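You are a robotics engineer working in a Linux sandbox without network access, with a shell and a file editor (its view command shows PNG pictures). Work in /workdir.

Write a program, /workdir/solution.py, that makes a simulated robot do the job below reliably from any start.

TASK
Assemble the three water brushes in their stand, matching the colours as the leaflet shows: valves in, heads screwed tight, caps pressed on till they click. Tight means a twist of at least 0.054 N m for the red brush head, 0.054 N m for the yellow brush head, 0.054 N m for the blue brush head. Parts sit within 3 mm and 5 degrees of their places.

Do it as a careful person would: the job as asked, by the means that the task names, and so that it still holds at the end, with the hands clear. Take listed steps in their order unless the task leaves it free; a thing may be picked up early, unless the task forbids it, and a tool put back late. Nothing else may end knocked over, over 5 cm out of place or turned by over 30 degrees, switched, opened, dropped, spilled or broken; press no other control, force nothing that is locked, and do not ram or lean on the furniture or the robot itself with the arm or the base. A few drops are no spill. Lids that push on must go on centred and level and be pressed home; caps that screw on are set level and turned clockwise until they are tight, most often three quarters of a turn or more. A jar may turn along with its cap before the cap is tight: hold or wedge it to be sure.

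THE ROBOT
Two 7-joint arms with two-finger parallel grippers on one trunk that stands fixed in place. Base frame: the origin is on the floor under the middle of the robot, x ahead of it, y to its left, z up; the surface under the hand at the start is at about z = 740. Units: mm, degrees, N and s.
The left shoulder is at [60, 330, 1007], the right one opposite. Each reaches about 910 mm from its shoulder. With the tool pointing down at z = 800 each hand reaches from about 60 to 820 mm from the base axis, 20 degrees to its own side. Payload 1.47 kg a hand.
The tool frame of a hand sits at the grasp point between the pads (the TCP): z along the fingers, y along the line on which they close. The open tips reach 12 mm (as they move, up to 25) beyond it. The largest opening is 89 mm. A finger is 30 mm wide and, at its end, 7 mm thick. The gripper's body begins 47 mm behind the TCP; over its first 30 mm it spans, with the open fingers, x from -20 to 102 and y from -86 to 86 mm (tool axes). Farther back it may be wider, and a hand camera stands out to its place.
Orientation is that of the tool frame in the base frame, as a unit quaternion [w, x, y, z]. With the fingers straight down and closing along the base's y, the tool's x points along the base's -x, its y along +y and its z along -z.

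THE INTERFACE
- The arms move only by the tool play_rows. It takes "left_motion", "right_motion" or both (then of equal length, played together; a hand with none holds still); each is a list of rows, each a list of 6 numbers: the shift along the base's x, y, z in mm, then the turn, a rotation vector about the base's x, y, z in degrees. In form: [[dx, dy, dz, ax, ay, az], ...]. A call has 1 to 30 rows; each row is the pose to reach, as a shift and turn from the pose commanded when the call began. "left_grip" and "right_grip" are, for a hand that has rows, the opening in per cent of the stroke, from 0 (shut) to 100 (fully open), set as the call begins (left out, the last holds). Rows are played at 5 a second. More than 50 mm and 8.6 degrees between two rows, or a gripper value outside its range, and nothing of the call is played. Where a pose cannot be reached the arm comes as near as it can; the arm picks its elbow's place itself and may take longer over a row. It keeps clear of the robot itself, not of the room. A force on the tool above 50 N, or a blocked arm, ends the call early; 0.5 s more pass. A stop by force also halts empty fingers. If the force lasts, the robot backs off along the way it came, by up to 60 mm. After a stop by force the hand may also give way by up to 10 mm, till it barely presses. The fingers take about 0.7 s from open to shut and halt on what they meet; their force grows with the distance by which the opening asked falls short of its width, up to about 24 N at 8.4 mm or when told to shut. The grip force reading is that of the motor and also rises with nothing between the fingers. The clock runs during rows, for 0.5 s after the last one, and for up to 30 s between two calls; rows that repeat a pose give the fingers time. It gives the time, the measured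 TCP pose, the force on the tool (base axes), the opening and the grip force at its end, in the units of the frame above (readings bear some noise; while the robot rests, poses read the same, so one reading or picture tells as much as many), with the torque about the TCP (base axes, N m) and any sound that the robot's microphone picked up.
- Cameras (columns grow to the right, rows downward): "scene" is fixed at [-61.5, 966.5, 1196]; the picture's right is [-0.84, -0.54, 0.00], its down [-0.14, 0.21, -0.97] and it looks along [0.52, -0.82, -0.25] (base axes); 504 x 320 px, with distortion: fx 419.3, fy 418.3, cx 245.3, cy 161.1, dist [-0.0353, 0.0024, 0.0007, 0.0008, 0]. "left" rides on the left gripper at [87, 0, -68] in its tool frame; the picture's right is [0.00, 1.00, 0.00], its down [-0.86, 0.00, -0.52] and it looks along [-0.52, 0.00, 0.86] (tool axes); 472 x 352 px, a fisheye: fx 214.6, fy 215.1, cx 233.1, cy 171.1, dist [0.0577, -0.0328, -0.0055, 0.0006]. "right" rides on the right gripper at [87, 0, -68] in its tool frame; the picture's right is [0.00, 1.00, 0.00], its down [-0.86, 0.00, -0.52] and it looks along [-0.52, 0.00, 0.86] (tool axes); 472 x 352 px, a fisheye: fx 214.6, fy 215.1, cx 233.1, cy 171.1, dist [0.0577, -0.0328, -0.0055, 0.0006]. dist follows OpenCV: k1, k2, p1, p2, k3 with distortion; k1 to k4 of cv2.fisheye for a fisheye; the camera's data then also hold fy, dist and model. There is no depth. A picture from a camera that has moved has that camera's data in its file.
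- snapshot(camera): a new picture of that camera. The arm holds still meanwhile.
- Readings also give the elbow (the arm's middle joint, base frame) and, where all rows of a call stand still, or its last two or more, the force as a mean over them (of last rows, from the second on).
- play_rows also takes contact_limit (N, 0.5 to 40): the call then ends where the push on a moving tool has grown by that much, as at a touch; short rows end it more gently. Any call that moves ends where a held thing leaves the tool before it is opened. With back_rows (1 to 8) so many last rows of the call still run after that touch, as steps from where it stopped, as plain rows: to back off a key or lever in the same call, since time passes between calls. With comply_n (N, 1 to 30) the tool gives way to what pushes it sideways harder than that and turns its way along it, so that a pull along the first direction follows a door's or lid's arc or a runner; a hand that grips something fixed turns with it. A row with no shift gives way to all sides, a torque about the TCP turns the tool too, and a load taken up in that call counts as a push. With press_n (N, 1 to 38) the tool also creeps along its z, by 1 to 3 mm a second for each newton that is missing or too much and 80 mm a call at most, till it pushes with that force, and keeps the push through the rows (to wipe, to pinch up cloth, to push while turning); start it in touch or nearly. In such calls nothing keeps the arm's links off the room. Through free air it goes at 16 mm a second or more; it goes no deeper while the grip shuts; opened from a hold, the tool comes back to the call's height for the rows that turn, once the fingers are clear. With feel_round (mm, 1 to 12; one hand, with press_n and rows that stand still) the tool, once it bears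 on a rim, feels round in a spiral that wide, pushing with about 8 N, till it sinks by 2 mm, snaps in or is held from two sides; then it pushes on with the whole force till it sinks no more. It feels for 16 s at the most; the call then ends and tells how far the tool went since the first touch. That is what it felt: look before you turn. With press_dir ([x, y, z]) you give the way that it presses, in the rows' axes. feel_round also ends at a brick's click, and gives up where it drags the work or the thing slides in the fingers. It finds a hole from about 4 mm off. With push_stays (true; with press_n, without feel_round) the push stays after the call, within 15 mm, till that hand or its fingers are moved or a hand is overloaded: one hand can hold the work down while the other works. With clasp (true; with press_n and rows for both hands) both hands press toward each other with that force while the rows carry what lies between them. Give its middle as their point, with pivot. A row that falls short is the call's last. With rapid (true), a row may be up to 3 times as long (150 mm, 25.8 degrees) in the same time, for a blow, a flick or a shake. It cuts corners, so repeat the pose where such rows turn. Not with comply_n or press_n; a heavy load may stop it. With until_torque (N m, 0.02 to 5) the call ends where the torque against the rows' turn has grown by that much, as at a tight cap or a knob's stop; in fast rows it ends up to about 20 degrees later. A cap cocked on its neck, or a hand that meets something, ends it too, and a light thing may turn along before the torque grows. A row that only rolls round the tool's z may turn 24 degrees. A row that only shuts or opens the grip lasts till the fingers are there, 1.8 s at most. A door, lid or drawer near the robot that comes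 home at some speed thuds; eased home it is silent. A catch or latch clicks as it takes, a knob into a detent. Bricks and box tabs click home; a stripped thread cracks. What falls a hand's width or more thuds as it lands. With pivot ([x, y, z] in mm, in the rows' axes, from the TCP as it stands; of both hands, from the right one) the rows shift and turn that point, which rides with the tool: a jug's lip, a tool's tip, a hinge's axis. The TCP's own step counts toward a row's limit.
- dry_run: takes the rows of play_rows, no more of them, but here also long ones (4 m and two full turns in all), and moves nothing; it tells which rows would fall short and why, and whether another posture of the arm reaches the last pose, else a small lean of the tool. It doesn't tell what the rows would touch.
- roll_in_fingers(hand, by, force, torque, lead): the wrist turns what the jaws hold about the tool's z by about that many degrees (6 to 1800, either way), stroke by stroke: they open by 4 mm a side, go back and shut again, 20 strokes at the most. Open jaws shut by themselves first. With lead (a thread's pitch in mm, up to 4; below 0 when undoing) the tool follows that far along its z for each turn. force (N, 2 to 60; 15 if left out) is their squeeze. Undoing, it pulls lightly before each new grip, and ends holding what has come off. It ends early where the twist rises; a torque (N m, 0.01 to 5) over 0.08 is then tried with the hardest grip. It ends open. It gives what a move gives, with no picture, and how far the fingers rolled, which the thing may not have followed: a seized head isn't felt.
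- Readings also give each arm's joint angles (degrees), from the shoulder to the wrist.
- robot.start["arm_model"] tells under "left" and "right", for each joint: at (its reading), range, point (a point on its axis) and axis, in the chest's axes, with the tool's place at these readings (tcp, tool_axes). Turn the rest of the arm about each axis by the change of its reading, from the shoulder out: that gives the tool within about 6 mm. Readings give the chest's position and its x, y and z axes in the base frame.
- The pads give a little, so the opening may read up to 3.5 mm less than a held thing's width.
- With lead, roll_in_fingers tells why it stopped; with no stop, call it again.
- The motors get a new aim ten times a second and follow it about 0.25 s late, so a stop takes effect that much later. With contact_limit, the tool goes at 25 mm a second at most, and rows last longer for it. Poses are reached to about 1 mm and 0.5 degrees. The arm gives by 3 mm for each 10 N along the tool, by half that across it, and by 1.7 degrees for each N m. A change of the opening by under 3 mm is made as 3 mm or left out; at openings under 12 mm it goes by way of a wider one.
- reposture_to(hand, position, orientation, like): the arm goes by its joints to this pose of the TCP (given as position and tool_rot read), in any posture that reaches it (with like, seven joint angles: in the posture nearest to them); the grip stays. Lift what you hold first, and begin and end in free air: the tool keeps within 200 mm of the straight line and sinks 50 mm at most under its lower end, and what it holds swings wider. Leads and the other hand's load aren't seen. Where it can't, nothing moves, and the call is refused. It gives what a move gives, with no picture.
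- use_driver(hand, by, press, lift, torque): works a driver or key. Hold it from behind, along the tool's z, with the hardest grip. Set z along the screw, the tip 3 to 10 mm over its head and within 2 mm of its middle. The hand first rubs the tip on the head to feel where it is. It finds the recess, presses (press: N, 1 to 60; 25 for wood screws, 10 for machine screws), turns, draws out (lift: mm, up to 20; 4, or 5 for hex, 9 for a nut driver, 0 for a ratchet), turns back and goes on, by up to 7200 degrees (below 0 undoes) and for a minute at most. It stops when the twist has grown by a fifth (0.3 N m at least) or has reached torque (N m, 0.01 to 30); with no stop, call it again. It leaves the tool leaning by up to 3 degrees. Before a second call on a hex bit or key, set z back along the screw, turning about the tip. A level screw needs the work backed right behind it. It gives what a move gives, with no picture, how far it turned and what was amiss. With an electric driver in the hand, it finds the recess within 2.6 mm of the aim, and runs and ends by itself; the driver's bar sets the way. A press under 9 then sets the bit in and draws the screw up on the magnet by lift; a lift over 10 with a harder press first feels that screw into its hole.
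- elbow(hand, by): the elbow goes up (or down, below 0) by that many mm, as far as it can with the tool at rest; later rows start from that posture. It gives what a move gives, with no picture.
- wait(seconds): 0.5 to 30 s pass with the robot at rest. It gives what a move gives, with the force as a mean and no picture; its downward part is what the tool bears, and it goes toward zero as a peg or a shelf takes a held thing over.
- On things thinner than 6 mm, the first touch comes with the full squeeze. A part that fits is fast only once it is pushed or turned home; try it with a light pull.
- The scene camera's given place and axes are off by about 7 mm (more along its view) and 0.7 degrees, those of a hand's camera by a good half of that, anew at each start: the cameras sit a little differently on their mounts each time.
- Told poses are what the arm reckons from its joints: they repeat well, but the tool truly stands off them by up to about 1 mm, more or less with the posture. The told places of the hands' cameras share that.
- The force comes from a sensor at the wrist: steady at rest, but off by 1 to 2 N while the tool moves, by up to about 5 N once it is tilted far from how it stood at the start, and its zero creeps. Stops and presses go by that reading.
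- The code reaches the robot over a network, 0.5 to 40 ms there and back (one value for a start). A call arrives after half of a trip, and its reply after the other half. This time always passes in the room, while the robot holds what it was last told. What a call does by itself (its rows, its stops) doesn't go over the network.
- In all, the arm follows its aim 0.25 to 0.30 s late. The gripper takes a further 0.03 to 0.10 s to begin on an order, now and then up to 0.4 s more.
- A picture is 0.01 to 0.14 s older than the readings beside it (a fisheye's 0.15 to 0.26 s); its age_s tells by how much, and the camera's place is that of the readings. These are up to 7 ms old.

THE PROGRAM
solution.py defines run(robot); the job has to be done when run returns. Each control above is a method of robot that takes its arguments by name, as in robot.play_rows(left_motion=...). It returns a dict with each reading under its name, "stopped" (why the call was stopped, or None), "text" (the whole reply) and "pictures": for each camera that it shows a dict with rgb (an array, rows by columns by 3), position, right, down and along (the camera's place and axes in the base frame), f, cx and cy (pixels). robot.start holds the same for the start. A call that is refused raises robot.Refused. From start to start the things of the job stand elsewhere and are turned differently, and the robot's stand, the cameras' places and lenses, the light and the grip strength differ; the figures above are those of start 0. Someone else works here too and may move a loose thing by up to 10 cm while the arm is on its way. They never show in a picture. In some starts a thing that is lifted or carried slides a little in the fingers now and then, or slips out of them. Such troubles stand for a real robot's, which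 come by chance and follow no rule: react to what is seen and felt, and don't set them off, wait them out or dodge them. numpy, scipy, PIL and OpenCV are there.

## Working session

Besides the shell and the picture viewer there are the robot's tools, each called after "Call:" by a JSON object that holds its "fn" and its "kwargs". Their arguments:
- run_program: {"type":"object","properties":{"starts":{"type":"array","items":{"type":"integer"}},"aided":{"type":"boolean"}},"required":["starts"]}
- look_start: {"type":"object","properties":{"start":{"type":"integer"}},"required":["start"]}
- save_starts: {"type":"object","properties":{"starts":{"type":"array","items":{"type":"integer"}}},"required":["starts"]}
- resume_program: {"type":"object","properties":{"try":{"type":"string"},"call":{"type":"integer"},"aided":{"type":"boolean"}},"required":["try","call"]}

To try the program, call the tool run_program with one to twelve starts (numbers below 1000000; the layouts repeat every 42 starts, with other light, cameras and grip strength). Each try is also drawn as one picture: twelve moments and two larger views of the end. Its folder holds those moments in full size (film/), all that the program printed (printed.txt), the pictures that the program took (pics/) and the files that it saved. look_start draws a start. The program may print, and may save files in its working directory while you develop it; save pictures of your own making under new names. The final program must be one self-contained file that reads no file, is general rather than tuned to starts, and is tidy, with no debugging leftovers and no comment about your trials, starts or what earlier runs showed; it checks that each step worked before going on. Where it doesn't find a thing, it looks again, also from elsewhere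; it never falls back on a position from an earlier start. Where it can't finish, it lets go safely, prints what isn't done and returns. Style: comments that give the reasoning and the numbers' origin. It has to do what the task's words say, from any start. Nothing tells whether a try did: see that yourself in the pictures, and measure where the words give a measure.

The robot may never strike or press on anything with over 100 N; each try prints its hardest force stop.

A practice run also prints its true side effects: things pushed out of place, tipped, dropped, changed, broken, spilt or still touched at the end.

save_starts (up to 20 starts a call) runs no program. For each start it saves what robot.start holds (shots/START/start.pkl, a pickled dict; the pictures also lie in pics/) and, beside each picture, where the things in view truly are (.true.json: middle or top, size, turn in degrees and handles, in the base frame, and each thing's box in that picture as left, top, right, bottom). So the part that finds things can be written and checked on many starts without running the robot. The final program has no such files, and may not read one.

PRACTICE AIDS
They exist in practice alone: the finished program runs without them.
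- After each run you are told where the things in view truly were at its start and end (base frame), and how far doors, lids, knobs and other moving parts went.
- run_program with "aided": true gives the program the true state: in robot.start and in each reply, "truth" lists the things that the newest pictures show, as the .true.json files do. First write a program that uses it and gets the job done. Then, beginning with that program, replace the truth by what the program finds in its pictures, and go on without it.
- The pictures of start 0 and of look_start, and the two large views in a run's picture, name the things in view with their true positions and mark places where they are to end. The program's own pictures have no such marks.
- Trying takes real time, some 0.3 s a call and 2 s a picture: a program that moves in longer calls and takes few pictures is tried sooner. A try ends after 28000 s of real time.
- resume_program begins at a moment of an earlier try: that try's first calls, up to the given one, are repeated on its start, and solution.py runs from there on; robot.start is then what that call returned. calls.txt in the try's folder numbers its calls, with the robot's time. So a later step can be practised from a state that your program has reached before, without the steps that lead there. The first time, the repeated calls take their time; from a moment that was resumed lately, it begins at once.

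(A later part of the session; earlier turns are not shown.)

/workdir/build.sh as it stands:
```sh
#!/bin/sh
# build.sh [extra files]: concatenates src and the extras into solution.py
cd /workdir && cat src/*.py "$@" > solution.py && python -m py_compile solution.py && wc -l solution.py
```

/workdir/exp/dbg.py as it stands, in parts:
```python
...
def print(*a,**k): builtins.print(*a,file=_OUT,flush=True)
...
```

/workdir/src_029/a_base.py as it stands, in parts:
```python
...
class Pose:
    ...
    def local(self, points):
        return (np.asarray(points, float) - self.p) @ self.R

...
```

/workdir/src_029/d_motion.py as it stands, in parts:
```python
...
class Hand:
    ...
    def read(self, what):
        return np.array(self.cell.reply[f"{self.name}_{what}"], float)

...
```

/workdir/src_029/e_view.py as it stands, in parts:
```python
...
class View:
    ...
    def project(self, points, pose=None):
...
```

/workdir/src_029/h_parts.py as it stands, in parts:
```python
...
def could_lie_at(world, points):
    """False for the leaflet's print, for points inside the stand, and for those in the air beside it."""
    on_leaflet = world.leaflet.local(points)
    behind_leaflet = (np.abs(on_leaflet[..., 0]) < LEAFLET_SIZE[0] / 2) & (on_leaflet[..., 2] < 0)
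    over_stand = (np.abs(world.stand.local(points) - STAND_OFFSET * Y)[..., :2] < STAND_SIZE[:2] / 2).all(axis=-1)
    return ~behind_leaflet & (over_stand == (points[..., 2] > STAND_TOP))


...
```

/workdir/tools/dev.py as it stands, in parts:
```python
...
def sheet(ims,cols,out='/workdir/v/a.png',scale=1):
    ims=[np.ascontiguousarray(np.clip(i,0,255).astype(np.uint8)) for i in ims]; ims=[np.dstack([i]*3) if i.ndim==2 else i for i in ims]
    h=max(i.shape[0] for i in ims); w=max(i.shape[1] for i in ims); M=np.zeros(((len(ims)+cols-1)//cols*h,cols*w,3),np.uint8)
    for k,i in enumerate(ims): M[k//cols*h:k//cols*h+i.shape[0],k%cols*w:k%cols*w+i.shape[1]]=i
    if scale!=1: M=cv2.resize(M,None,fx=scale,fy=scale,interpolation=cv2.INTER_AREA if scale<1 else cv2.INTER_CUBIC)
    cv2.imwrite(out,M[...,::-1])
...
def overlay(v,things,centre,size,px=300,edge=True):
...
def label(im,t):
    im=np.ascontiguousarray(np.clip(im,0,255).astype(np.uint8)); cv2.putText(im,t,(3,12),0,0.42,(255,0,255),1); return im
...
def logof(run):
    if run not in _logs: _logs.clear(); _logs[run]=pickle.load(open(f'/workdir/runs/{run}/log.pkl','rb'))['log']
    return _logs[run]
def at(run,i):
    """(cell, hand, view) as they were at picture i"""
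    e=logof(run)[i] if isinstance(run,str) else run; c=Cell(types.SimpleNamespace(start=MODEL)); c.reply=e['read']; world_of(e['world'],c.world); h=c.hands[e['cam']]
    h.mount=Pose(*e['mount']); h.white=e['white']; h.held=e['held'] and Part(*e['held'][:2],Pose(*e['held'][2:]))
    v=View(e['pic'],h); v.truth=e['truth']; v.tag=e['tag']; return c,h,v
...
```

View /workdir/runs/029_start174/film.png

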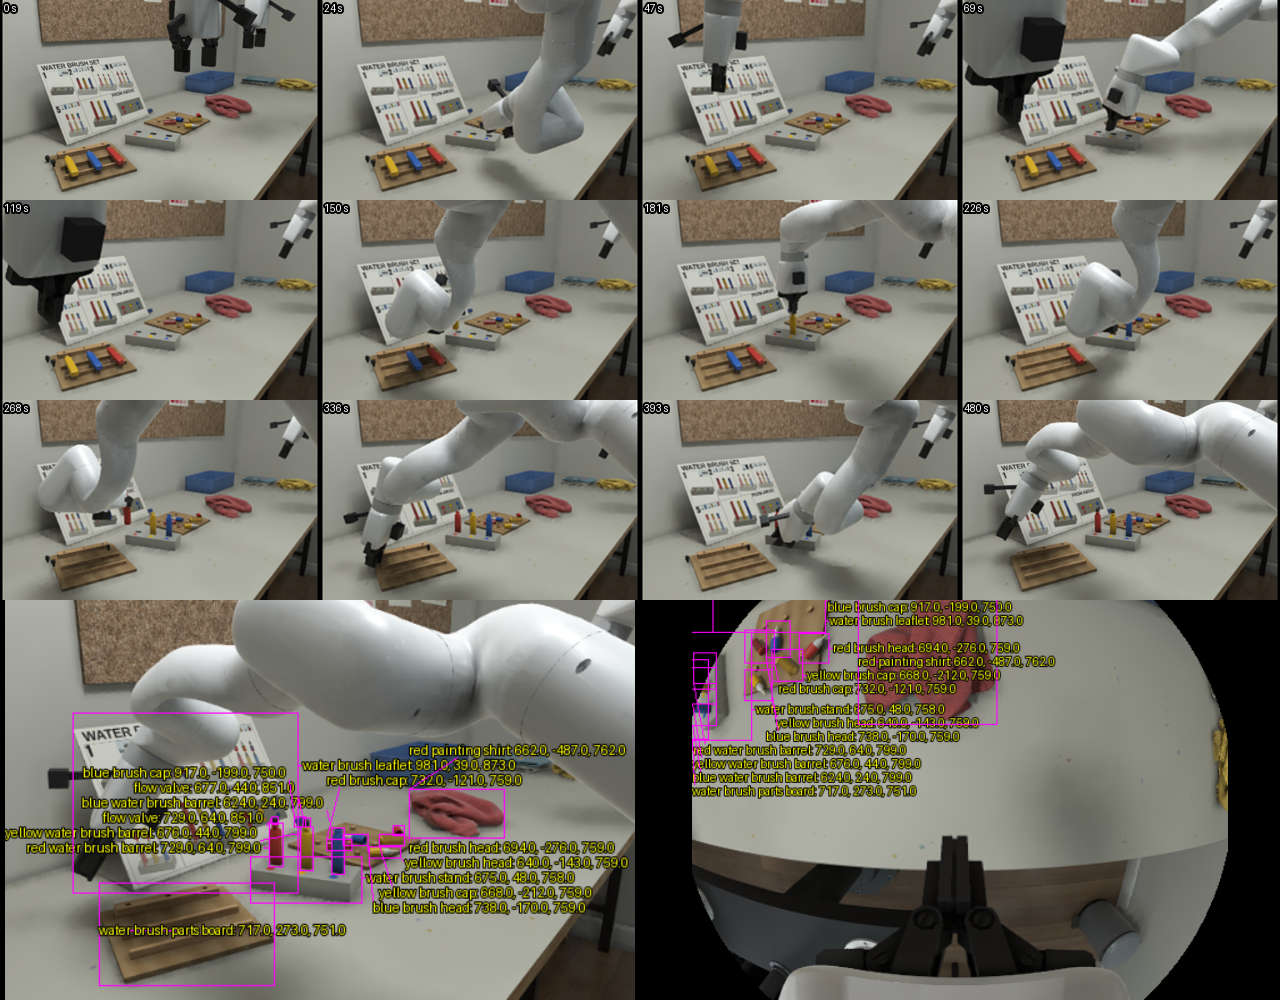

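```bash
cd /workdir; tail -22 runs/029_start174/calls.txt | cut -c1-260; ls runs/029_start174 runs/029_start174/pics | tail -20; cat exp/dbg.py
```

```text
250 444.2 s play_rows
251 447.1 s reposture_to
252 448.1 s reposture_to
253 449.2 s wait
254 449.2 s snapshot
255 451.9 s reposture_to
256 453.3 s reposture_to
257 454.4 s reposture_to
258 455.4 s wait
259 455.5 s snapshot
260 460.3 s reposture_to
261 461.8 s reposture_to
262 466.3 s play_rows
263 468.3 s reposture_to
264 470.1 s reposture_to
265 471.1 s wait
266 471.2 s snapshot
267 472.4 s play_rows
268 477.2 s play_rows
269 478.1 s play_rows
270 479.5 s play_rows
271 480.4 s play_rows
238_left.json
238_left.png
247_left.json
247_left.png
251_left.json
251_left.png
258_left.json
258_left.png
268_left.json
268_left.png
272_left.json
272_left.png
281_left.json
281_left.png
291_left.json
291_left.png
296_left.json
296_left.png
304_left.json
304_left.png


# ---- dev hooks
import pickle, time, os, traceback
np.set_printoptions(precision=2,suppress=True,linewidth=200)
import builtins
_OUT=open('trace.txt','w')
def print(*a,**k): builtins.print(*a,file=_OUT,flush=True)
LOG=[]; TAG=['survey']; T={}; LAST=[None]; CELL=[None]
START=int(os.getcwd().split('start')[-1]) if 'start' in os.getcwd() else -1
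def dump_world(w):
    P=lambda p:None if p is None else (p.p,p.R)
    return dict(stand=P(w.stand),slots=dict(w.slots),leaflet=P(w.leaflet),boards=[(b.pose.p,b.pose.R,b.railed) for b in w.boards],loose=[(p.kind,p.colour,p.pose.p,p.pose.R) for p in w.loose],clutter=[(np.packbits(s.outside<0),s.outside.shape,s.step) for s in w.clutter],built={k:list(v) for k,v in w.built.items()},fast=set(w.fast))
_V=View.__init__
def _init(s,pic,hand):
    import sys
    _V(s,pic,hand); h=hand.held; f=sys._getframe(1); names=[]
    while f: names.append(f.f_code.co_name); f=f.f_back
    tag='calib' if 'circle_stand' in names else 'survey' if 'survey' in names else [n for n in names if n not in('picture','look','wrapped','<listcomp>','take_aim','come_down')][0]
    LOG.append(dict(tag=tag,cam=hand.name,pic=pic,read={k:v for k,v in hand.cell.reply.items() if k not in('pictures','truth','text')},truth=LAST[0],
        held=h and (h.kind,h.colour,h.pose.p,h.pose.R),mount=(hand.mount.p,hand.mount.R),white=hand.white,world=dump_world(hand.cell.world)))
    print(f'  pic {len(LOG)-1} {tag} t={hand.cell.reply["clock"]}')
View.__init__=_init
_C=Cell.__init__
def _cinit(s,robot):
    class R:
        def __getattr__(s,k):
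            f=getattr(robot,k)
            if not callable(f) or k=='Refused': return f
            def g(**a):
                r=f(**a)
                x=' | '.join(l for l in r.get('text','').split('\n') if l and not l.startswith(('left_','right_','chest','clock','stops so')) and 'joints allow' not in l and not l.startswith('hardest'))
                if x and k!='snapshot' and 'truth' not in x and 'changed by as much' not in x and 'torque grew' not in x or 'heard' in x: print('     >',k,r.get('clock'),x.replace('the force on the tool changed by as much as was asked; the commanded pose now lies on the row\'s line, as far along as the tool got','touch')[:300])
                return r
            return g
        def snapshot(s,**k):
            r=robot.snapshot(**k); LAST[0]=r.get('truth')
            for t in r.get('truth',[]):
                if 'centre' in t: T[t['name'],tuple(t['centre'])]=t
            return r
    _C(s,R()); CELL[0]=s
Cell.__init__=_cinit
def truth(*keys):
    r=CELL[0].robot.snapshot(camera='scene')
    for t in r.get('truth',[]):
        if all(k in t['name'] for k in keys): print('    truth',{k:v for k,v in t.items() if k not in('box','size')})
def describe(g):
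    t=g.held.pose.inverse(); tip=t([0,0,tip_depth(WIDTH[g.held.kind])]); a=g.held.pose.axis
    return f"pitch {angle(a,-Z):.0f} side {np.sign(a[0]+1e-6):.0f} tip {tip[1:]} open {g.opening} merit {g.merit:.2f} tilt {angle(g.tool.axis,-Z):.0f}"
SNAPS=[]; HOPS=[]
def save(): pickle.dump(dict(log=LOG,truth=list(T.values()),snaps=SNAPS,hops=HOPS),open('log.pkl','wb'))
def _tinit(s,what):
    Exception.__init__(s,what); c=CELL[0]
    e=dict(what=what,read={k:v for k,v in c.reply.items() if k not in('pictures','truth','text')},world=dump_world(c.world),truth=LAST[0])
    for n,h in c.hands.items(): e[n]=dict(mount=(h.mount.p,h.mount.R),held=h.held and (h.held.kind,h.held.colour,h.held.pose.p,h.held.pose.R),goal=getattr(h,'goal',None))
    SNAPS.append(e); print(f'  snap {len(SNAPS)-1} t={c.reply["clock"]}',what)
Trouble.__init__=_tinit
_R=Hand.route
def _route(s,goal,solids):
    s.goal=goal; return _R(s,goal,solids)
Hand.route=_route
_H=Hand.hop
def _hop(s,goal,pose=None,depth=0):
    a=s.joints; t=s.cell.reply['clock']
    try: _H(s,goal,pose,depth)
    finally:
        HOPS.append((s.name,t,s.cell.reply['clock'],a,goal,s.joints,depth))
        if np.abs(s.joints-goal).max()>20: print('     > hop off',a.round(),goal.round(),s.joints.round())
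Hand.hop=_hop


def _wrap(name,after=None,before=None):
    f=globals()[name]
    def wrapped(*a,**k):
        if before: before(*a,**k)
        r=f(*a,**k)
        if after: after(r,*a,**k)
        return r
    globals()[name]=wrapped
def _caller(n=3):
    import sys
    f=sys._getframe(n); return f.f_code.co_name
def _clock(): return CELL[0].reply['clock']
def _near_truth(p):
    ts=[t for t in (LAST[0] or []) if 'centre' in t and p.kind in t['name'] and (p.colour or '') in t['name']]
    if not ts: return ''
    L={'red':58,'yellow':60,'blue':63}[p.colour] if p.kind=='head' else LENGTH[p.kind]; m=p.pose(L/2*Z)
    t=min(ts,key=lambda t:np.linalg.norm(m-t['centre'])); return f"err {(m-t['centre']).round(1)} tilt {angle(p.pose.axis,Z):.0f}/{t['tilt']}"
_fit=fit
def fit(*a,**k):
    r=_fit(*a,**k); c=_caller(2)
    if c in('sight_brush','come_down'): print(f'     {c} fit {r[1]:.2f}',r[0].p.round(1))
    return r
_wrap('best_fit',lambda r,*a,**k:_caller()=='sight_brush' and print(f'     brush {r[1]:.2f}',r[0](102*Z).round(1)))
def _sh(r,held,view):
    s=_fit(r.pieces(),view.tool@r.pose,[view],np.zeros(6),reach=1.5)[1]
    print(f'     held {s:.2f}',held.pose.local(r.middle).round(1)-MIDDLE[r.kind]*Z,f'{angle(held.pose.axis,r.pose.axis):.1f}',_near_truth(r.at(view.tool@r.pose)))
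_wrap('sight_held',_sh)
_wrap('examine',lambda r,h,p:print('   examined',p,p.middle.round(1),p.pose.axis,_near_truth(p)),lambda h,p:print(f'EXAMINE {p} {h.name} t={_clock()}',p.middle.round()))
_wrap('pick',lambda r,h,*a:print('   picked w',h.opening),lambda h,p,g,j:print(f'PICK {p} {h.name} t={_clock()}',describe(g)))
_wrap('plan_shove',lambda r,h,p:print(f'SHOVE {p} {h.name} t={_clock()}',r and (r[1].p,r[1].axis,r[1].R[:,1],r[2])))
_wrap('put',None,lambda h,c:print(f'PUT {h.held} {c} t={_clock()}'))
_wrap('feel_in',lambda r,h,home,k:print('   in',r),lambda h,home,k:print('   home',home.p.round(1)))
_wrap('lay_down',None,lambda h:print(f'LAY {h.held} t={_clock()}'))
_wrap('press',None,lambda h,k,c:print(f'PRESS {k} {c} t={_clock()}'))
_wrap('screw',None,lambda h,c:print(f'SCREW {c} t={_clock()}'))
_wrap('get_over',lambda r,h,c,*a:print('   over',r[0].name,r[1].p.round(1),f'lean {angle(r[1].axis,-Z):.0f}',[(t['name'].split()[-1],t['centre'],t['tilt']) for t in LAST[0] or [] if 'centre' in t and np.linalg.norm(np.array(t['centre'][:2])-r[1].p[:2])<20 and t['centre'][2]>790]))
_wrap('take_stock',lambda r,c,*a:print('STOCK',_clock(),'stand',c.world.stand.p.round(),'boards',len(c.world.boards),'clutter',len(c.world.clutter),[f'{p} {p.middle.round()}' for p in c.world.loose]))
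_wrap('calibrate',lambda r,h,*a:print('   calib',h.name,r,h.mount.p))
_G=Hand.glide
def _glide(s,pose,*a,**k):
    r=_G(s,pose,*a,**k)
    if r: print(f'     touch {_caller(2)} lim {k.get("contact_limit")} at',s.pose.p.round(1),'short',(s.pose.p-pose.p).round(1),'F',s.read('wrist_force'),'w',s.opening)
    return r
Hand.glide=_glide
_GR=Hand.grip
def _grip(s,o):
    _GR(s,o)
    if _caller(2) in('pick','take_out') and o==0: print('     shut',s.opening)
Hand.grip=_grip
_S=Hand.spin
def _spin(s,m,to,*a,**k):
    r=_S(s,m,to,*a,**k)
    if to not in(-110,-60,-45): _OUT.write(f' [{to:.0f}{"!" if r else ""} {s.read("torque")[2]:.2f}]')
    return r
Hand.spin=_spin
_run=run
def run(robot):
    t0=time.time(); c0=time.process_time()
    try: _run(robot)
    except Exception: print(traceback.format_exc()); builtins.print(traceback.format_exc()[-200:])
    finally:
        save(); w=CELL[0].world; print('END',_clock(),'real',round(time.time()-t0),'cpu',round(time.process_time()-c0))
        builtins.print(len(w.fast),'fast; clock',_clock(),'real',round(time.time()-t0),'cpu',round(time.process_time()-c0))
```

```bash
cd /workdir && ./build.sh exp/dbg.py; cat tools/dev.py
```

```text
2314 solution.py
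# offline harness: loads src/*.py and rebuilds Views from logged pictures
import glob,pickle,sys,time,types
for f in sorted(glob.glob('/workdir/src/*.py')): exec(compile(open(f).read(),f,'exec'))
np.set_printoptions(precision=2,suppress=True,linewidth=200)
MODEL=pickle.load(open('/workdir/shots/0/start.pkl','rb'))
def load(run):
    d=pickle.load(open(f'/workdir/runs/{run}/log.pkl','rb')); log=d['log'] if isinstance(d,dict) else d
    cell=Cell(types.SimpleNamespace(start=MODEL)); views=[]
    for e in log:
        cell.reply=e['read']; v=View(e['pic'],cell.hands[e['cam']]); v.tag=e['tag']; v.cam=e['cam']; v.read=e['read']; views.append(v)
    for h in cell.hands.values():
        vs=[v for v in views if v.hand is h and v.tag=='survey'] or [v for v in views if v.hand is h]
        if vs:
            px=np.concatenate([v.rgb[20:200:4,100:380:4].reshape(-1,3) for v in vs]).astype(float); px=px[(px.max(1)<250)&(px.max(1)>70)]
            h.white=3*np.median(px/px.sum(1,keepdims=True),0)
    return cell,views,(d.get('truth') if isinstance(d,dict) else None)
def sheet(ims,cols,out='/workdir/v/a.png',scale=1):
    ims=[np.ascontiguousarray(np.clip(i,0,255).astype(np.uint8)) for i in ims]; ims=[np.dstack([i]*3) if i.ndim==2 else i for i in ims]
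    h=max(i.shape[0] for i in ims); w=max(i.shape[1] for i in ims); M=np.zeros(((len(ims)+cols-1)//cols*h,cols*w,3),np.uint8)
    for k,i in enumerate(ims): M[k//cols*h:k//cols*h+i.shape[0],k%cols*w:k%cols*w+i.shape[1]]=i
    if scale!=1: M=cv2.resize(M,None,fx=scale,fy=scale,interpolation=cv2.INTER_AREA if scale<1 else cv2.INTER_CUBIC)
    cv2.imwrite(out,M[...,::-1])
def false(v):
    m=lambda n:v.map(n)[...,None]
    a=m('red')*[255,0,0]+m('yellow')*[255,255,0]+m('blue')*[0,80,255]+m('wood')*[70,40,0]+m('dark')*[255,255,255]
    return np.clip(a,0,255)*(0.5+0.5*m('free'))+(1-m('free'))*[0,60,0]
def overlay(v,things,centre,size,px=300,edge=True):
    ray=unit(centre-v.pose.p); R=frame(ray,v.pose.R[:,0]); g=(np.arange(px)+.5)/px*size-size/2
    P=centre+g[None,:,None]*R[:,0]+g[:,None,None]*R[:,1]; uv=v.project(P).astype(np.float32)
    im=cv2.remap(v.map('rgb'),uv,None,cv2.INTER_CUBIC); im=np.ascontiguousarray(np.clip(im*min(2,200/np.percentile(im,98)),0,255).astype(np.uint8))
    for t in things:
        pieces,pose=(t.pieces(),t.pose) if hasattr(t,'pose') else t
        pts=pose(outline(pieces,pose,v)[0]); d=(pts-v.pose.p)@R; q=d[:,:2]/d[:,2:]*np.linalg.norm(centre-v.pose.p); q=(q/size+.5)*px-.5
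        for a in q: cv2.circle(im,tuple((a*16).round().astype(int).tolist()),12,(0,255,0),-1,cv2.LINE_AA,4)
    return im
def label(im,t):
    im=np.ascontiguousarray(np.clip(im,0,255).astype(np.uint8)); cv2.putText(im,t,(3,12),0,0.42,(255,0,255),1); return im
def tfind(T,name): return [t for t in T if name in t['name'] and 'centre' in t]
def prepare(run,boards=True):
    c,V,T=load(run); w=c.world; sv=[v for v in V if v.tag=='survey']
    for h in c.hands.values():
        own=[v for v in sv if v.hand is h][:3]; h.white=table_colour(own); assert find_stand(w,own)
        h.ok=calibrate(h,own,[v for v in V if v.hand is h and v.tag=='calib'][:4])
    if boards: w.boards=find_boards(sv); w.leaflet=find_leaflet(sv)
    return c,V,T
def ortho(v,pose,w,h,res,step=10):
    gx,gy=np.arange(-w/2,w/2,res)+res/2,np.arange(-h/2,h/2,res)+res/2
    P=pose(np.dstack([*np.meshgrid(gx,-gy),np.zeros((len(gy),len(gx)))])); im=cv2.remap(v.map('rgb'),v.project(P).astype(np.float32),None,cv2.INTER_CUBIC)
    im=np.ascontiguousarray(np.clip(im*min(2.5,215/np.percentile(im,97)),0,255).astype(np.uint8))
    if step:
        for x in np.arange(-(w//2//step)*step,w/2,step):
            for y in np.arange(-(h//2//step)*step,h/2,step): cv2.circle(im,(int((x+w/2)/res),int((y+h/2)/res)),2 if x%50==0 and y%50==0 else 1,(0,255,0) if x and y else (255,0,255),-1)
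    return im
ALL=[(k,c) for k in('barrel','head','cap') for c in COLOURS]+[('valve',None)]*3
def compare(p,T):
    ts=[t for t in T if 'centre' in t and p.kind in t['name'] and (p.colour or '') in t['name']]
    if not ts: return 'no truth'
    L={'red':58,'yellow':60,'blue':63}[p.colour] if p.kind=='head' else LENGTH[p.kind]; m=p.pose(L/2*Z)
    t=min(ts,key=lambda t:np.linalg.norm(m-t['centre'])); tilt=angle(p.pose.axis,Z); dy=(heading_of(p.pose.axis)-t['yaw']-90+90)%180-90
    return f"err {m-t['centre']} tilt {tilt:.0f}/{t['tilt']} dyaw {dy if 10<t['tilt']<170 else 0:.1f}"
def world_of(d,w=None):
    w=w or World(); P=lambda p:None if p is None else Pose(*p)
    w.stand=P(d['stand']); w.slots=d['slots']; w.leaflet=P(d['leaflet']); w.boards=[Board(Pose(p,R),r) for p,R,r in d['boards']]
    w.loose=[Part(k,cc,Pose(p,R)) for k,cc,p,R in d['loose']]; w.clutter=[Solid(Pose(e[0],np.eye(3)),e[1]) if len(e)==2 else Heap(Plan([],TABLE+10,e[2]),np.unpackbits(e[0])[:e[1][0]*e[1][1]].reshape(e[1])>0) for e in d['clutter']]
    if 'built' in d: w.built={k:list(v) for k,v in d['built'].items()}; w.fast=set(d['fast']) if 'fast' in d else {('head',c) for c in d['tight']}
    return w
_logs={}
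def logof(run):
    if run not in _logs: _logs.clear(); _logs[run]=pickle.load(open(f'/workdir/runs/{run}/log.pkl','rb'))['log']
    return _logs[run]
def at(run,i):
    """(cell, hand, view) as they were at picture i"""
    e=logof(run)[i] if isinstance(run,str) else run; c=Cell(types.SimpleNamespace(start=MODEL)); c.reply=e['read']; world_of(e['world'],c.world); h=c.hands[e['cam']]
    h.mount=Pose(*e['mount']); h.white=e['white']; h.held=e['held'] and Part(*e['held'][:2],Pose(*e['held'][2:]))
    v=View(e['pic'],h); v.truth=e['truth']; v.tag=e['tag']; return c,h,v
def setq(c,h,q):
    t=h.arm.chain(q)[0]; r=dict(c.reply); n=h.name
    r[n+'_joint angles']=list(q); r[n+'_position']=list(t.p); x,y,z,w=Rotation.from_matrix(t.R).as_quat(); r[n+'_tool_rot']=[w,x,y,z]; c.reply=r
def describe(g):
    t=g.held.pose.inverse(); tip=t([0,0,tip_depth(WIDTH[g.held.kind])]); a=g.held.pose.axis
    return f"pitch {angle(a,-Z):.0f} side {np.sign(a[0]+1e-6):.0f} tip {tip[1:]} open {g.opening} merit {g.merit:.2f} tilt {angle(g.tool.axis,-Z):.0f}"
def snap(run,i):
    """cell as it was at the i-th trouble"""
    e=pickle.load(open(f'/workdir/runs/{run}/log.pkl','rb'))['snaps'][i]; c=Cell(types.SimpleNamespace(start=MODEL)); c.reply=e['read']; world_of(e['world'],c.world)
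    for n,h in c.hands.items():
        d=e[n]; h.mount=Pose(*d['mount']); h.held=d['held'] and Part(*d['held'][:2],Pose(*d['held'][2:]))
    print(e['what'],e['read']['clock']); return c
```

Call:
{"fn": "run_program", "kwargs": {"starts": [174], "aided": true}}

```text
start 174: the program ran to its end; ended at 2277 s after 1438 calls; force stops 0; side effects: none; picture: runs/030_start174/film.png
truly, at the start (base frame, mm): water brush stand middle [675.0, 48.0, 758.0], turned -160.0 degrees; red water brush barrel middle [669.0, 225.0, 768.0], turned -110.0 degrees; flow valve middle [829.0, 348.0, 751.0], turned 138.0 degrees; yellow water brush barrel middle [712.0, 341.0, 768.0], turned -110.0 degrees; flow valve middle [775.0, 357.0, 760.0], turned 97.0 degrees; blue water brush barrel middle [690.0, 283.0, 768.0], turned -110.0 degrees; flow valve middle [736.0, 191.0, 760.0], turned 171.0 degrees; red brush head middle [694.0, -276.0, 759.0], turned -41.0 degrees; red brush cap middle [732.0, -121.0, 759.0], turned -45.0 degrees; yellow brush head middle [640.0, -143.0, 759.0], turned -53.0 degrees; yellow brush cap middle [668.0, -212.0, 759.0], turned -41.0 degrees; blue brush head middle [738.0, -170.0, 759.0], turned -66.0 degrees; blue brush cap middle [917.0, -199.0, 750.0], turned 4.0 degrees; water brush parts board middle [717.0, 273.0, 751.0], turned -110.0 degrees; water brush parts board middle [735.0, -180.0, 748.0], turned -90.0 degrees
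truly, at the end (base frame, mm): water brush stand middle [592.0, 80.0, 758.0], turned -164.0 degrees; red water brush barrel middle [647.0, 91.0, 799.0], turned -166.0 degrees; yellow water brush barrel middle [593.0, 76.0, 799.0], turned -166.0 degrees; blue water brush barrel middle [539.0, 61.0, 799.0], turned -168.0 degrees; red brush head middle [647.0, 91.0, 867.0], turned -89.0 degrees; red brush cap middle [647.0, 91.0, 890.0], turned -101.0 degrees; yellow brush head middle [593.0, 76.0, 868.0], turned -177.0 degrees; yellow brush cap middle [593.0, 76.0, 890.0], turned -77.0 degrees; blue brush head middle [539.0, 61.0, 870.0], turned -140.0 degrees; blue brush cap middle [917.0, -199.0, 750.0], turned 4.0 degrees; red painting shirt middle [662.0, -487.0, 762.0], its own corners (two of the hem, then the upper outer ends) [[642.0, -529.0, 741.0], [677.0, -494.0, 762.0], [596.0, -571.0, 743.0], [737.0, -519.0, 741.0]], the middle of its top edge [584.0, -387.0, 744.0], 24% lying open
11 fast; clock 2276.9 real 4012 cpu 395
```

```bash
cd /workdir; export OMP_NUM_THREADS=1; grep -n "snap\|EXAMINE\|PICK\|LAY\|SHOVE\|STOCK\|PUT" runs/030_start174/trace.txt | cut -c1-220 | head -120
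```

```text
25:STOCK 120.2 stand [595.  75. 776.] boards 2 clutter 1 ['red cap [ 734. -121.  756.]', 'blue barrel [691. 283. 768.]', 'blue head [ 722. -173.  756.]', 'yellow head [ 652. -131.  757.]', 'red head [ 684. -265.  758.]',
26:EXAMINE yellow barrel left t=154.4 [712. 341. 769.]
30:PICK yellow barrel left t=170.4 pitch 80 side 1 tip [-3. 70.] open 29.0 merit 1.19 tilt 10
35:PUT yellow barrel yellow t=187.2
52:EXAMINE blue barrel left t=226.8 [690. 282. 768.]
56:PICK blue barrel left t=237.7 pitch 80 side 1 tip [-3. 68.] open 29.0 merit 1.19 tilt 10
61:PUT blue barrel blue t=249.9
78:EXAMINE red barrel left t=288.6 [668. 225. 769.]
82:PICK red barrel left t=296.3 pitch 80 side 1 tip [-2.25 70.  ] open 29.0 merit 1.18 tilt 10
87:PUT red barrel red t=308.9
104:EXAMINE valve left t=348.3 [775. 357. 762.]
108:PICK valve left t=360.6 pitch 0 side 1 tip [-0. 11.] open 20.4 merit 1.13 tilt 0
113:PUT valve red t=382.1
132:EXAMINE valve left t=414.1 [736. 191. 766.]
136:PICK valve left t=427.0 pitch 0 side 1 tip [-3. 11.] open 20.4 merit 1.08 tilt 0
141:PUT valve yellow t=446.4
160:EXAMINE valve left t=480.2 [830. 347. 753.]
164:PICK valve left t=497.1 pitch 35 side 1 tip [-9. 15.] open 20.4 merit 1.09 tilt 35
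170:  snap 0 t=515.0 the valve isn't between the fingers
178:STOCK 543.5 stand [593.  76. 776.] boards 2 clutter 1 ['red cap [ 733. -121.  756.]', 'blue head [ 722. -173.  757.]', 'yellow head [ 652. -131.  758.]', 'red head [ 684. -265.  758.]', 'valve [841. 378. 751.]', 'yel
179:EXAMINE valve left t=543.5 [841. 378. 751.]
183:PICK valve left t=569.0 pitch 20 side 1 tip [-2.25 10.  ] open 20.4 merit 1.03 tilt 20
188:PUT valve blue t=587.7
212:  snap 1 t=644.9 the valve doesn't go in
214:PUT valve blue t=644.9
238:  snap 2 t=700.7 the valve doesn't go in
240:PUT valve blue t=700.7
247:  snap 3 t=709.2 the valve sits otherwise in the fingers than was planned for
249:LAY valve t=709.2
251:EXAMINE valve left t=722.9 [420. 160. 753.]
255:PICK valve left t=733.2 pitch 90 side 1 tip [-3. 26.] open 20.4 merit 0.98 tilt 0
260:PUT valve blue t=749.6
279:EXAMINE red head right t=785.6 [ 684. -265.  758.]
283:PICK red head right t=800.5 pitch 70 side 1 tip [-2.25 12.  ] open 29.0 merit 1.29 tilt 20
288:PUT red head red t=815.8
306: [100 0.04] [100 0.03] [100 0.02] [100 0.03] [100 0.03] [100! -0.02] [-81 0.01] [-78 0.02] [-75 0.05] [-72 0.09] [-69 0.12] [-66 0.12] [-63 0.18]EXAMINE yellow head right t=919.9 [ 652. -131.  758.]
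310:PICK yellow head right t=935.2 pitch 70 side 1 tip [-3. 12.] open 29.0 merit 1.31 tilt 20
315:PUT yellow head yellow t=952.3
333: [100 0.01] [100 0.01] [100 0.02] [100 0.01] [100 0.01] [100! 0.00] [-80 0.06] [-77 0.08] [-74 0.09] [-71 0.10] [-68 0.10] [-65 0.17]EXAMINE blue head right t=1052.1 [ 721. -175.  760.]
337:PICK blue head right t=1072.4 pitch 105 side 1 tip [-3.75 12.  ] open 29.0 merit 0.98 tilt 15
342:LAY blue head t=1089.7
344:EXAMINE blue head right t=1103.6 [ 420. -160.  750.]
348:PICK blue head right t=1112.5 pitch 70 side 1 tip [-1.5 10. ] open 29.0 merit 1.25 tilt 20
353:PUT blue head blue t=1127.6
371: [100 0.00] [100 0.01] [100 0.01] [100 0.01] [100 0.01] [100! -0.01] [-84 0.00] [-81 0.00] [-78 0.07] [-75 0.09] [-72 0.09] [-69 0.19]EXAMINE yellow cap right t=1228.6 [ 670. -215.  760.]
375:PICK yellow cap right t=1244.6 pitch 70 side 1 tip [-1.5 28. ] open 28.0 merit 1.29 tilt 20
380:PUT yellow cap yellow t=1257.9
398:     > play_rows 1299.6 heard: snap | stopped in row 16 (right hand): touch
400:  snap 4 t=1299.6 the yellow brush stands too tall
409:EXAMINE red cap right t=1317.1 [ 734. -124.  762.]
413:PICK red cap right t=1330.6 pitch 70 side 1 tip [-2.25 28.  ] open 28.0 merit 1.30 tilt 20
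418:PUT red cap red t=1346.7
436:     > play_rows 1395.5 heard: snap | stopped in row 15 (left hand): touch
438:  snap 5 t=1396.5 no cap is in sight
446:STOCK 1422.7 stand [593.  76. 776.] boards 2 clutter 1 []
447:  snap 6 t=1422.7 no cap is in sight
463:STOCK 1496.9 stand [594.  76. 776.] boards 2 clutter 1 []
464:  snap 7 t=1496.9 no cap is in sight
480:STOCK 1586.4 stand [594.  76. 776.] boards 2 clutter 1 []
481:  snap 8 t=1586.4 no cap is in sight
497:STOCK 1674.6 stand [594.  76. 776.] boards 2 clutter 1 []
498:  snap 9 t=1674.6 no cap is in sight
514:STOCK 1761.1 stand [594.  76. 776.] boards 2 clutter 1 []
515:  snap 10 t=1761.1 no cap is in sight
531:STOCK 1845.0 stand [594.  76. 776.] boards 2 clutter 1 []
532:  snap 11 t=1845.0 no cap is in sight
548:STOCK 1929.2 stand [594.  76. 776.] boards 2 clutter 1 []
549:  snap 12 t=1929.2 no cap is in sight
565:STOCK 2018.0 stand [594.  76. 776.] boards 2 clutter 1 []
566:  snap 13 t=2018.0 no cap is in sight
582:STOCK 2104.3 stand [593.  76. 776.] boards 2 clutter 1 []
583:  snap 14 t=2104.3 no cap is in sight
599:STOCK 2185.0 stand [594.  76. 776.] boards 2 clutter 1 []
600:  snap 15 t=2185.0 no cap is in sight
616:STOCK 2264.7 stand [594.  76. 776.] boards 2 clutter 1 []
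617:  snap 16 t=2264.7 no cap is in sight
```

View /workdir/runs/030_start174/film.png

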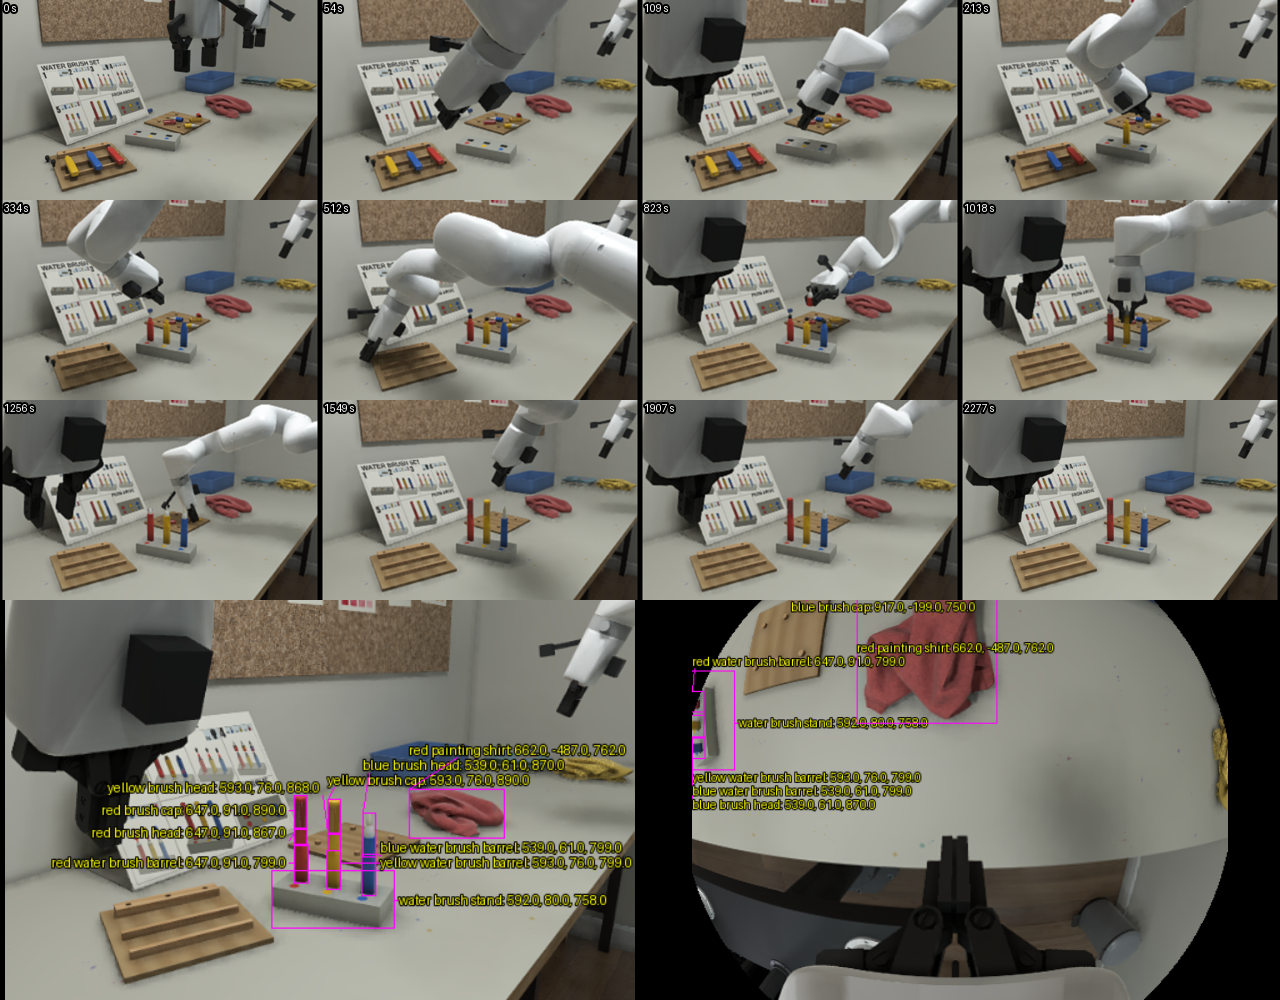

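```bash
cd /workdir && sed -n '160,262p;380,410p' runs/030_start174/trace.txt | cut -c1-230
```

```text
EXAMINE valve left t=480.2 [830. 347. 753.]
  pic 51 examine t=485.3
  pic 52 examine t=489.9
   examined valve [829.2 347.8 753.4] [ 0. -0.  1.] err [ 0.2 -0.2  0.4] tilt 0/0
PICK valve left t=497.1 pitch 35 side 1 tip [-9. 15.] open 20.4 merit 1.09 tilt 35
  pic 53 pick t=505.9
     come_down fit 0.85 [829.1 347.5 740.4]
     shut 11.7
     > play_rows 515.0 stopped in row 1 (left hand): the held thing left the tool; the commanded pose is now the measured one
     touch pick lim None at [825.4 343.1 802.3] short [ -1.1  -0.2 -43.5] F [ 0.1  0.5 -0.3] w 0.0
  snap 0 t=515.0 the valve isn't between the fingers
the valve isn't between the fingers
  pic 54 survey t=522.3
  pic 55 survey t=527.6
  pic 56 survey t=530.5
  pic 57 survey t=536.8
  pic 58 survey t=540.4
  pic 59 survey t=543.5
STOCK 543.5 stand [593.  76. 776.] boards 2 clutter 1 ['red cap [ 733. -121.  756.]', 'blue head [ 722. -173.  757.]', 'yellow head [ 652. -131.  758.]', 'red head [ 684. -265.  758.]', 'valve [841. 378. 751.]', 'yellow cap [ 668.
EXAMINE valve left t=543.5 [841. 378. 751.]
  pic 60 examine t=564.3
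  pic 61 examine t=569.0
   examined valve [842.  377.9 752.5] [-0.  0.  1.] err [ 0.  -0.1 -0.5] tilt 0/180
PICK valve left t=569.0 pitch 20 side 1 tip [-2.25 10.  ] open 20.4 merit 1.03 tilt 20
  pic 62 pick t=578.5
     come_down fit 0.98 [843.1 378.6 739.1]
     shut 12.0
   picked w 12.0
PUT valve blue t=587.7
  pic 63 put t=592.6
     held 0.87 [-0.  -1.  -0.4] 0.3 err [ 1.6  0.  -0.8] tilt 0/180
     sight_brush fit 1.00 [593.6  76.2 776. ]
     brush 0.86 [539.8  61.4 850. ]
  pic 64 put t=598.5
     held 0.65 [-0.  -0.2 -0.1] 0.0 err [ 1.1 -0.1 -1.3] tilt 0/180
     sight_brush fit 0.99 [593.7  76.  776. ]
     brush 0.84 [539.9  61.2 850. ]
   home [533.4  64.9 874. ]
     touch feel_in lim 3 at [534.3  65.4 880.9] short [ 0.9  0.5 13.9] F [0.2 0.2 1.1] w 12.0
     touch feel_in lim 3 at [532.6  65.8 883.1] short [ 0.5  0.2 16.1] F [0.1 0.2 1. ] w 12.0
     touch feel_in lim 3 at [535.  65. 881.] short [ 0.3  0.9 14. ] F [0.2 0.3 1.1] w 12.0
     touch feel_in lim 3 at [531.4  66.3 883. ] short [ 0.6 -0.  16. ] F [-0.1  0.4  1.2] w 12.0
     touch feel_in lim 3 at [536.1  62.7 880.9] short [ 0.1 -0.7 13.9] F [0.1 0.3 1.2] w 12.0
     touch feel_in lim 3 at [534.6  65.8 882.8] short [ 0.5 -0.4 15.8] F [0.1 0.3 1.4] w 12.0
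     touch feel_in lim 3 at [533.3  63.4 881. ] short [ 0.7 -0.2 14. ] F [0.2 0.2 1.1] w 12.0
     touch feel_in lim 3 at [529.3  67.  883. ] short [-0.2 -0.1 16. ] F [0.  0.2 1.1] w 12.0
     touch feel_in lim 3 at [537.7  62.2 882.9] short [ 0.4 -0.5 15.9] F [0.1 0.1 1.1] w 12.0
     touch feel_in lim 3 at [532.9  67.4 883. ] short [ 0.2  0.2 16. ] F [0.  0.2 1.1] w 12.0
     touch feel_in lim 3 at [533.6  62.6 880.9] short [-0.4  0.  13.9] F [0.1 0.2 1.1] w 12.0
     touch feel_in lim 3 at [531.1  63.9 883. ] short [ 0.  -0.3 16. ] F [0.1 0.1 1.2] w 12.0
     touch feel_in lim 3 at [536.1  65.6 881.2] short [ 0.4  0.1 14.2] F [0.1 0.1 1.1] w 12.0
   in False
  snap 1 t=644.9 the valve doesn't go in
the valve doesn't go in
PUT valve blue t=644.9
  pic 65 put t=648.6
     held 0.81 [-0.  -0.1  0. ] 0.1 err [ 1.8 -0.5 -0.7] tilt 0/180
     sight_brush fit 1.00 [593.7  75.6 776. ]
     brush 0.80 [539.9  60.8 850. ]
  pic 66 put t=654.9
     held 0.64 [ 0.  -0.1  0. ] 0.1 err [ 2.2 -0.8 -0.7] tilt 0/180
     sight_brush fit 0.99 [593.8  75.7 776. ]
     brush 0.78 [540.1  60.8 849.9]
   home [533.5  64.5 874. ]
     touch feel_in lim 3 at [534.   64.2 880.9] short [ 0.5 -0.3 13.9] F [-0.2  0.2  0.7] w 12.0
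     touch feel_in lim 3 at [532.5  65.4 882.9] short [ 0.3  0.2 15.9] F [0.1 0.1 1.1] w 12.0
     touch feel_in lim 3 at [535.2  63.8 880.8] short [ 0.4  0.  13.8] F [0.1 0.3 1.1] w 12.0
     touch feel_in lim 3 at [531.4  66.1 883.1] short [ 0.5  0.1 16.1] F [0.1 0.2 1.1] w 12.0
     touch feel_in lim 3 at [535.9  63.6 880.9] short [-0.2  0.6 13.9] F [0.1 0.  1.3] w 12.0
     touch feel_in lim 3 at [534.7  65.4 882.9] short [ 0.5 -0.4 15.9] F [0.2 0.1 1.3] w 12.0
     touch feel_in lim 3 at [532.9  63.2 880.9] short [ 0.1  0.  13.9] F [0.2 0.1 0.9] w 12.0
     touch feel_in lim 3 at [530.4  66.7 883.1] short [ 0.8  0.  16.1] F [0.  0.3 0.9] w 12.0
     touch feel_in lim 3 at [537.7  62.7 883.1] short [ 0.3  0.4 16.1] F [0.1 0.1 1. ] w 12.0
     touch feel_in lim 3 at [533.   66.9 882.9] short [ 0.1  0.1 15.9] F [0.  0.2 1.1] w 12.0
     touch feel_in lim 3 at [534.3  61.7 880.9] short [ 0.1 -0.5 13.9] F [0.1 0.3 0.9] w 12.0
     touch feel_in lim 3 at [531.3  64.2 882.9] short [ 0.1  0.4 15.9] F [0.  0.1 1.1] w 12.0
     touch feel_in lim 3 at [536.2  65.1 880.9] short [ 0.4 -0.  13.9] F [0.1 0.  1. ] w 12.0
   in False
  snap 2 t=700.7 the valve doesn't go in
the valve doesn't go in
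PUT valve blue t=700.7
  pic 67 put t=703.5
     held 0.77 [ 0. -0.  0.] 0.1 err [ 0.9 -0.4 -0.5] tilt 0/179
     sight_brush fit 0.95 [593.8  76.2 776. ]
     brush 0.88 [540.   61.1 850. ]
  pic 68 put t=709.2
     held 0.85 [-0.  -0.2 -0.3] 41.5 err [ 2.8 -1.2 -1.1] tilt 42/179
  snap 3 t=709.2 the valve sits otherwise in the fingers than was planned for
the valve sits otherwise in the fingers than was planned for
LAY valve t=709.2
     touch lay_down lim 2 at [420.2 168.3 770.4] short [ 0.2 -0.   2.3] F [0.1 0.2 0.3] w 12.0
EXAMINE valve left t=722.9 [420. 160. 753.]
  pic 69 examine t=729.3
  pic 70 examine t=733.2
   examined valve [416.3 165.3 746.1] [-0.09 -1.    0.  ] err [0.5 0.3 0.1] tilt 90/90
PICK valve left t=733.2 pitch 90 side 1 tip [-3. 26.] open 20.4 merit 0.98 tilt 0
  pic 71 pick t=741.6
     come_down fit 1.00 [417.6 178.5 746.1]
     shut 11.7
   picked w 11.7
PUT valve blue t=749.6
  pic 72 put t=754.6
     held 1.00 [-0.   0.5 -0.5] 0.1 err [ 0.5  0.4 -0.1] tilt 0/1
PUT yellow cap yellow t=1257.9
  pic 99 put t=1263.7
     held 0.55 [ 0.  -0.1  0.1] 0.1 err [1.9 0.5 1.4] tilt 0/1
     sight_brush fit 1.00 [595.5  76.4 776. ]
     brush 0.76 [595.1  75.4 850. ]
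  pic 100 put t=1269.9
     held 0.53 [ 0.   0.5 -0.3] 0.5 err [1.1 1.  2.2] tilt 0/1
     sight_brush fit 1.00 [595.5  76.4 776. ]
     brush 0.61 [595.5  77.1 850. ]
   home [595.6  55.7 901.5]
     touch feel_in lim 3 at [595.6  54.9 904.8] short [ 0.  -0.8 10.3] F [-0.3 -2.   1.3] w 19.2
   in True
PRESS cap yellow t=1284.0
  pic 101 get_over t=1291.2
     sight_brush fit 0.99 [593.1  75.6 776. ]
     brush 0.57 [592.6  75.  850. ]
   over right [593.1  75.6 938.3] lean 0 [('barrel', [593.0, 76.0, 799.0], 0), ('valve', [593.0, 76.0, 851.0], 0), ('head', [593.0, 76.0, 868.0], 0), ('cap', [593.0, 76.0, 891.0], 0)]
     touch press lim 2 at [593.4  75.6 942.3] short [0.3 0.  9. ] F [ 1.2 -0.6 -0.1] w 0.0
     > play_rows 1299.6 heard: snap | stopped in row 16 (right hand): touch
     touch press lim 14 at [593.8  76.7 941.3] short [ 0.7  1.1 23. ] F [ 1.  -0.9  0.6] w 0.0
  snap 4 t=1299.6 the yellow brush stands too tall
the yellow brush stands too tall
PRESS cap yellow t=1300.5
  pic 102 get_over t=1308.2
     sight_brush fit 1.00 [593.1  75.7 776. ]
     brush 0.50 [593.   76.1 850. ]
   over left [593.1  75.7 938.3] lean 0 [('barrel', [593.0, 76.0, 799.0], 0), ('valve', [593.0, 76.0, 851.0], 0), ('head', [593.0, 76.0, 868.0], 0), ('cap', [593.0, 76.0, 890.0], 0)]
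     touch press lim 2 at [593.9  75.5 939.2] short [ 0.8 -0.2  5.9] F [0.2 0.4 0.8] w 0.0
     touch press lim 14 at [594.2  75.1 939.2] short [ 1.1 -0.6 20.9] F [0.3 0.1 1.4] w 0.0
EXAMINE red cap right t=1317.1 [ 734. -124.  762.]
  pic 103 examine t=1325.8
```

```bash
cd /workdir && export OMP_NUM_THREADS=1; cat > exp/r1.py <<'E'
exec(open('/workdir/tools/dev.py').read())
run='030_start174'; L=logof(run)
idx=[i for i,e in enumerate(L) if e['tag']=='survey' and e['cam']=='right']
print(idx[:20])
P=np.array([917,-199,750.])
ims=[]
for i in idx[:3]+idx[-7:]:
    c,h,v=at(run,i); ims.append(label(overlay(v,[],P,160,250),f'{i} {v.at("free",P[None])} {v.project(P).round()}'))
sheet(ims,5)
print(c.world.leaflet.p,c.world.leaflet.R, could_lie_at(c.world,P), c.world.leaflet.local(P))
print([t for t in L[idx[-1]]['truth'] if 'leaflet' in t['name'] or 'blue brush cap' in t['name']])
E
python exp/r1.py
```

```text
[14, 15, 16, 57, 58, 59, 112, 113, 114, 122, 123, 124, 125, 126, 127, 128, 136, 137, 138, 139]
[771.26 -17.41 739.84] [[-0.06  0.45 -0.89]
 [-1.   -0.02  0.05]
 [ 0.    0.89  0.45]] False [ 173.22   79.44 -134.17]
[{'name': 'blue brush cap', 'centre': [917.0, -199.0, 750.0], 'size': [20.0, 20.0, 49.0], 'yaw': 4.0, 'tilt': 90, 'foot_top_z': [739.0, 760.0]}]<string>:30: RuntimeWarning: divide by zero encountered in scalar divide
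```

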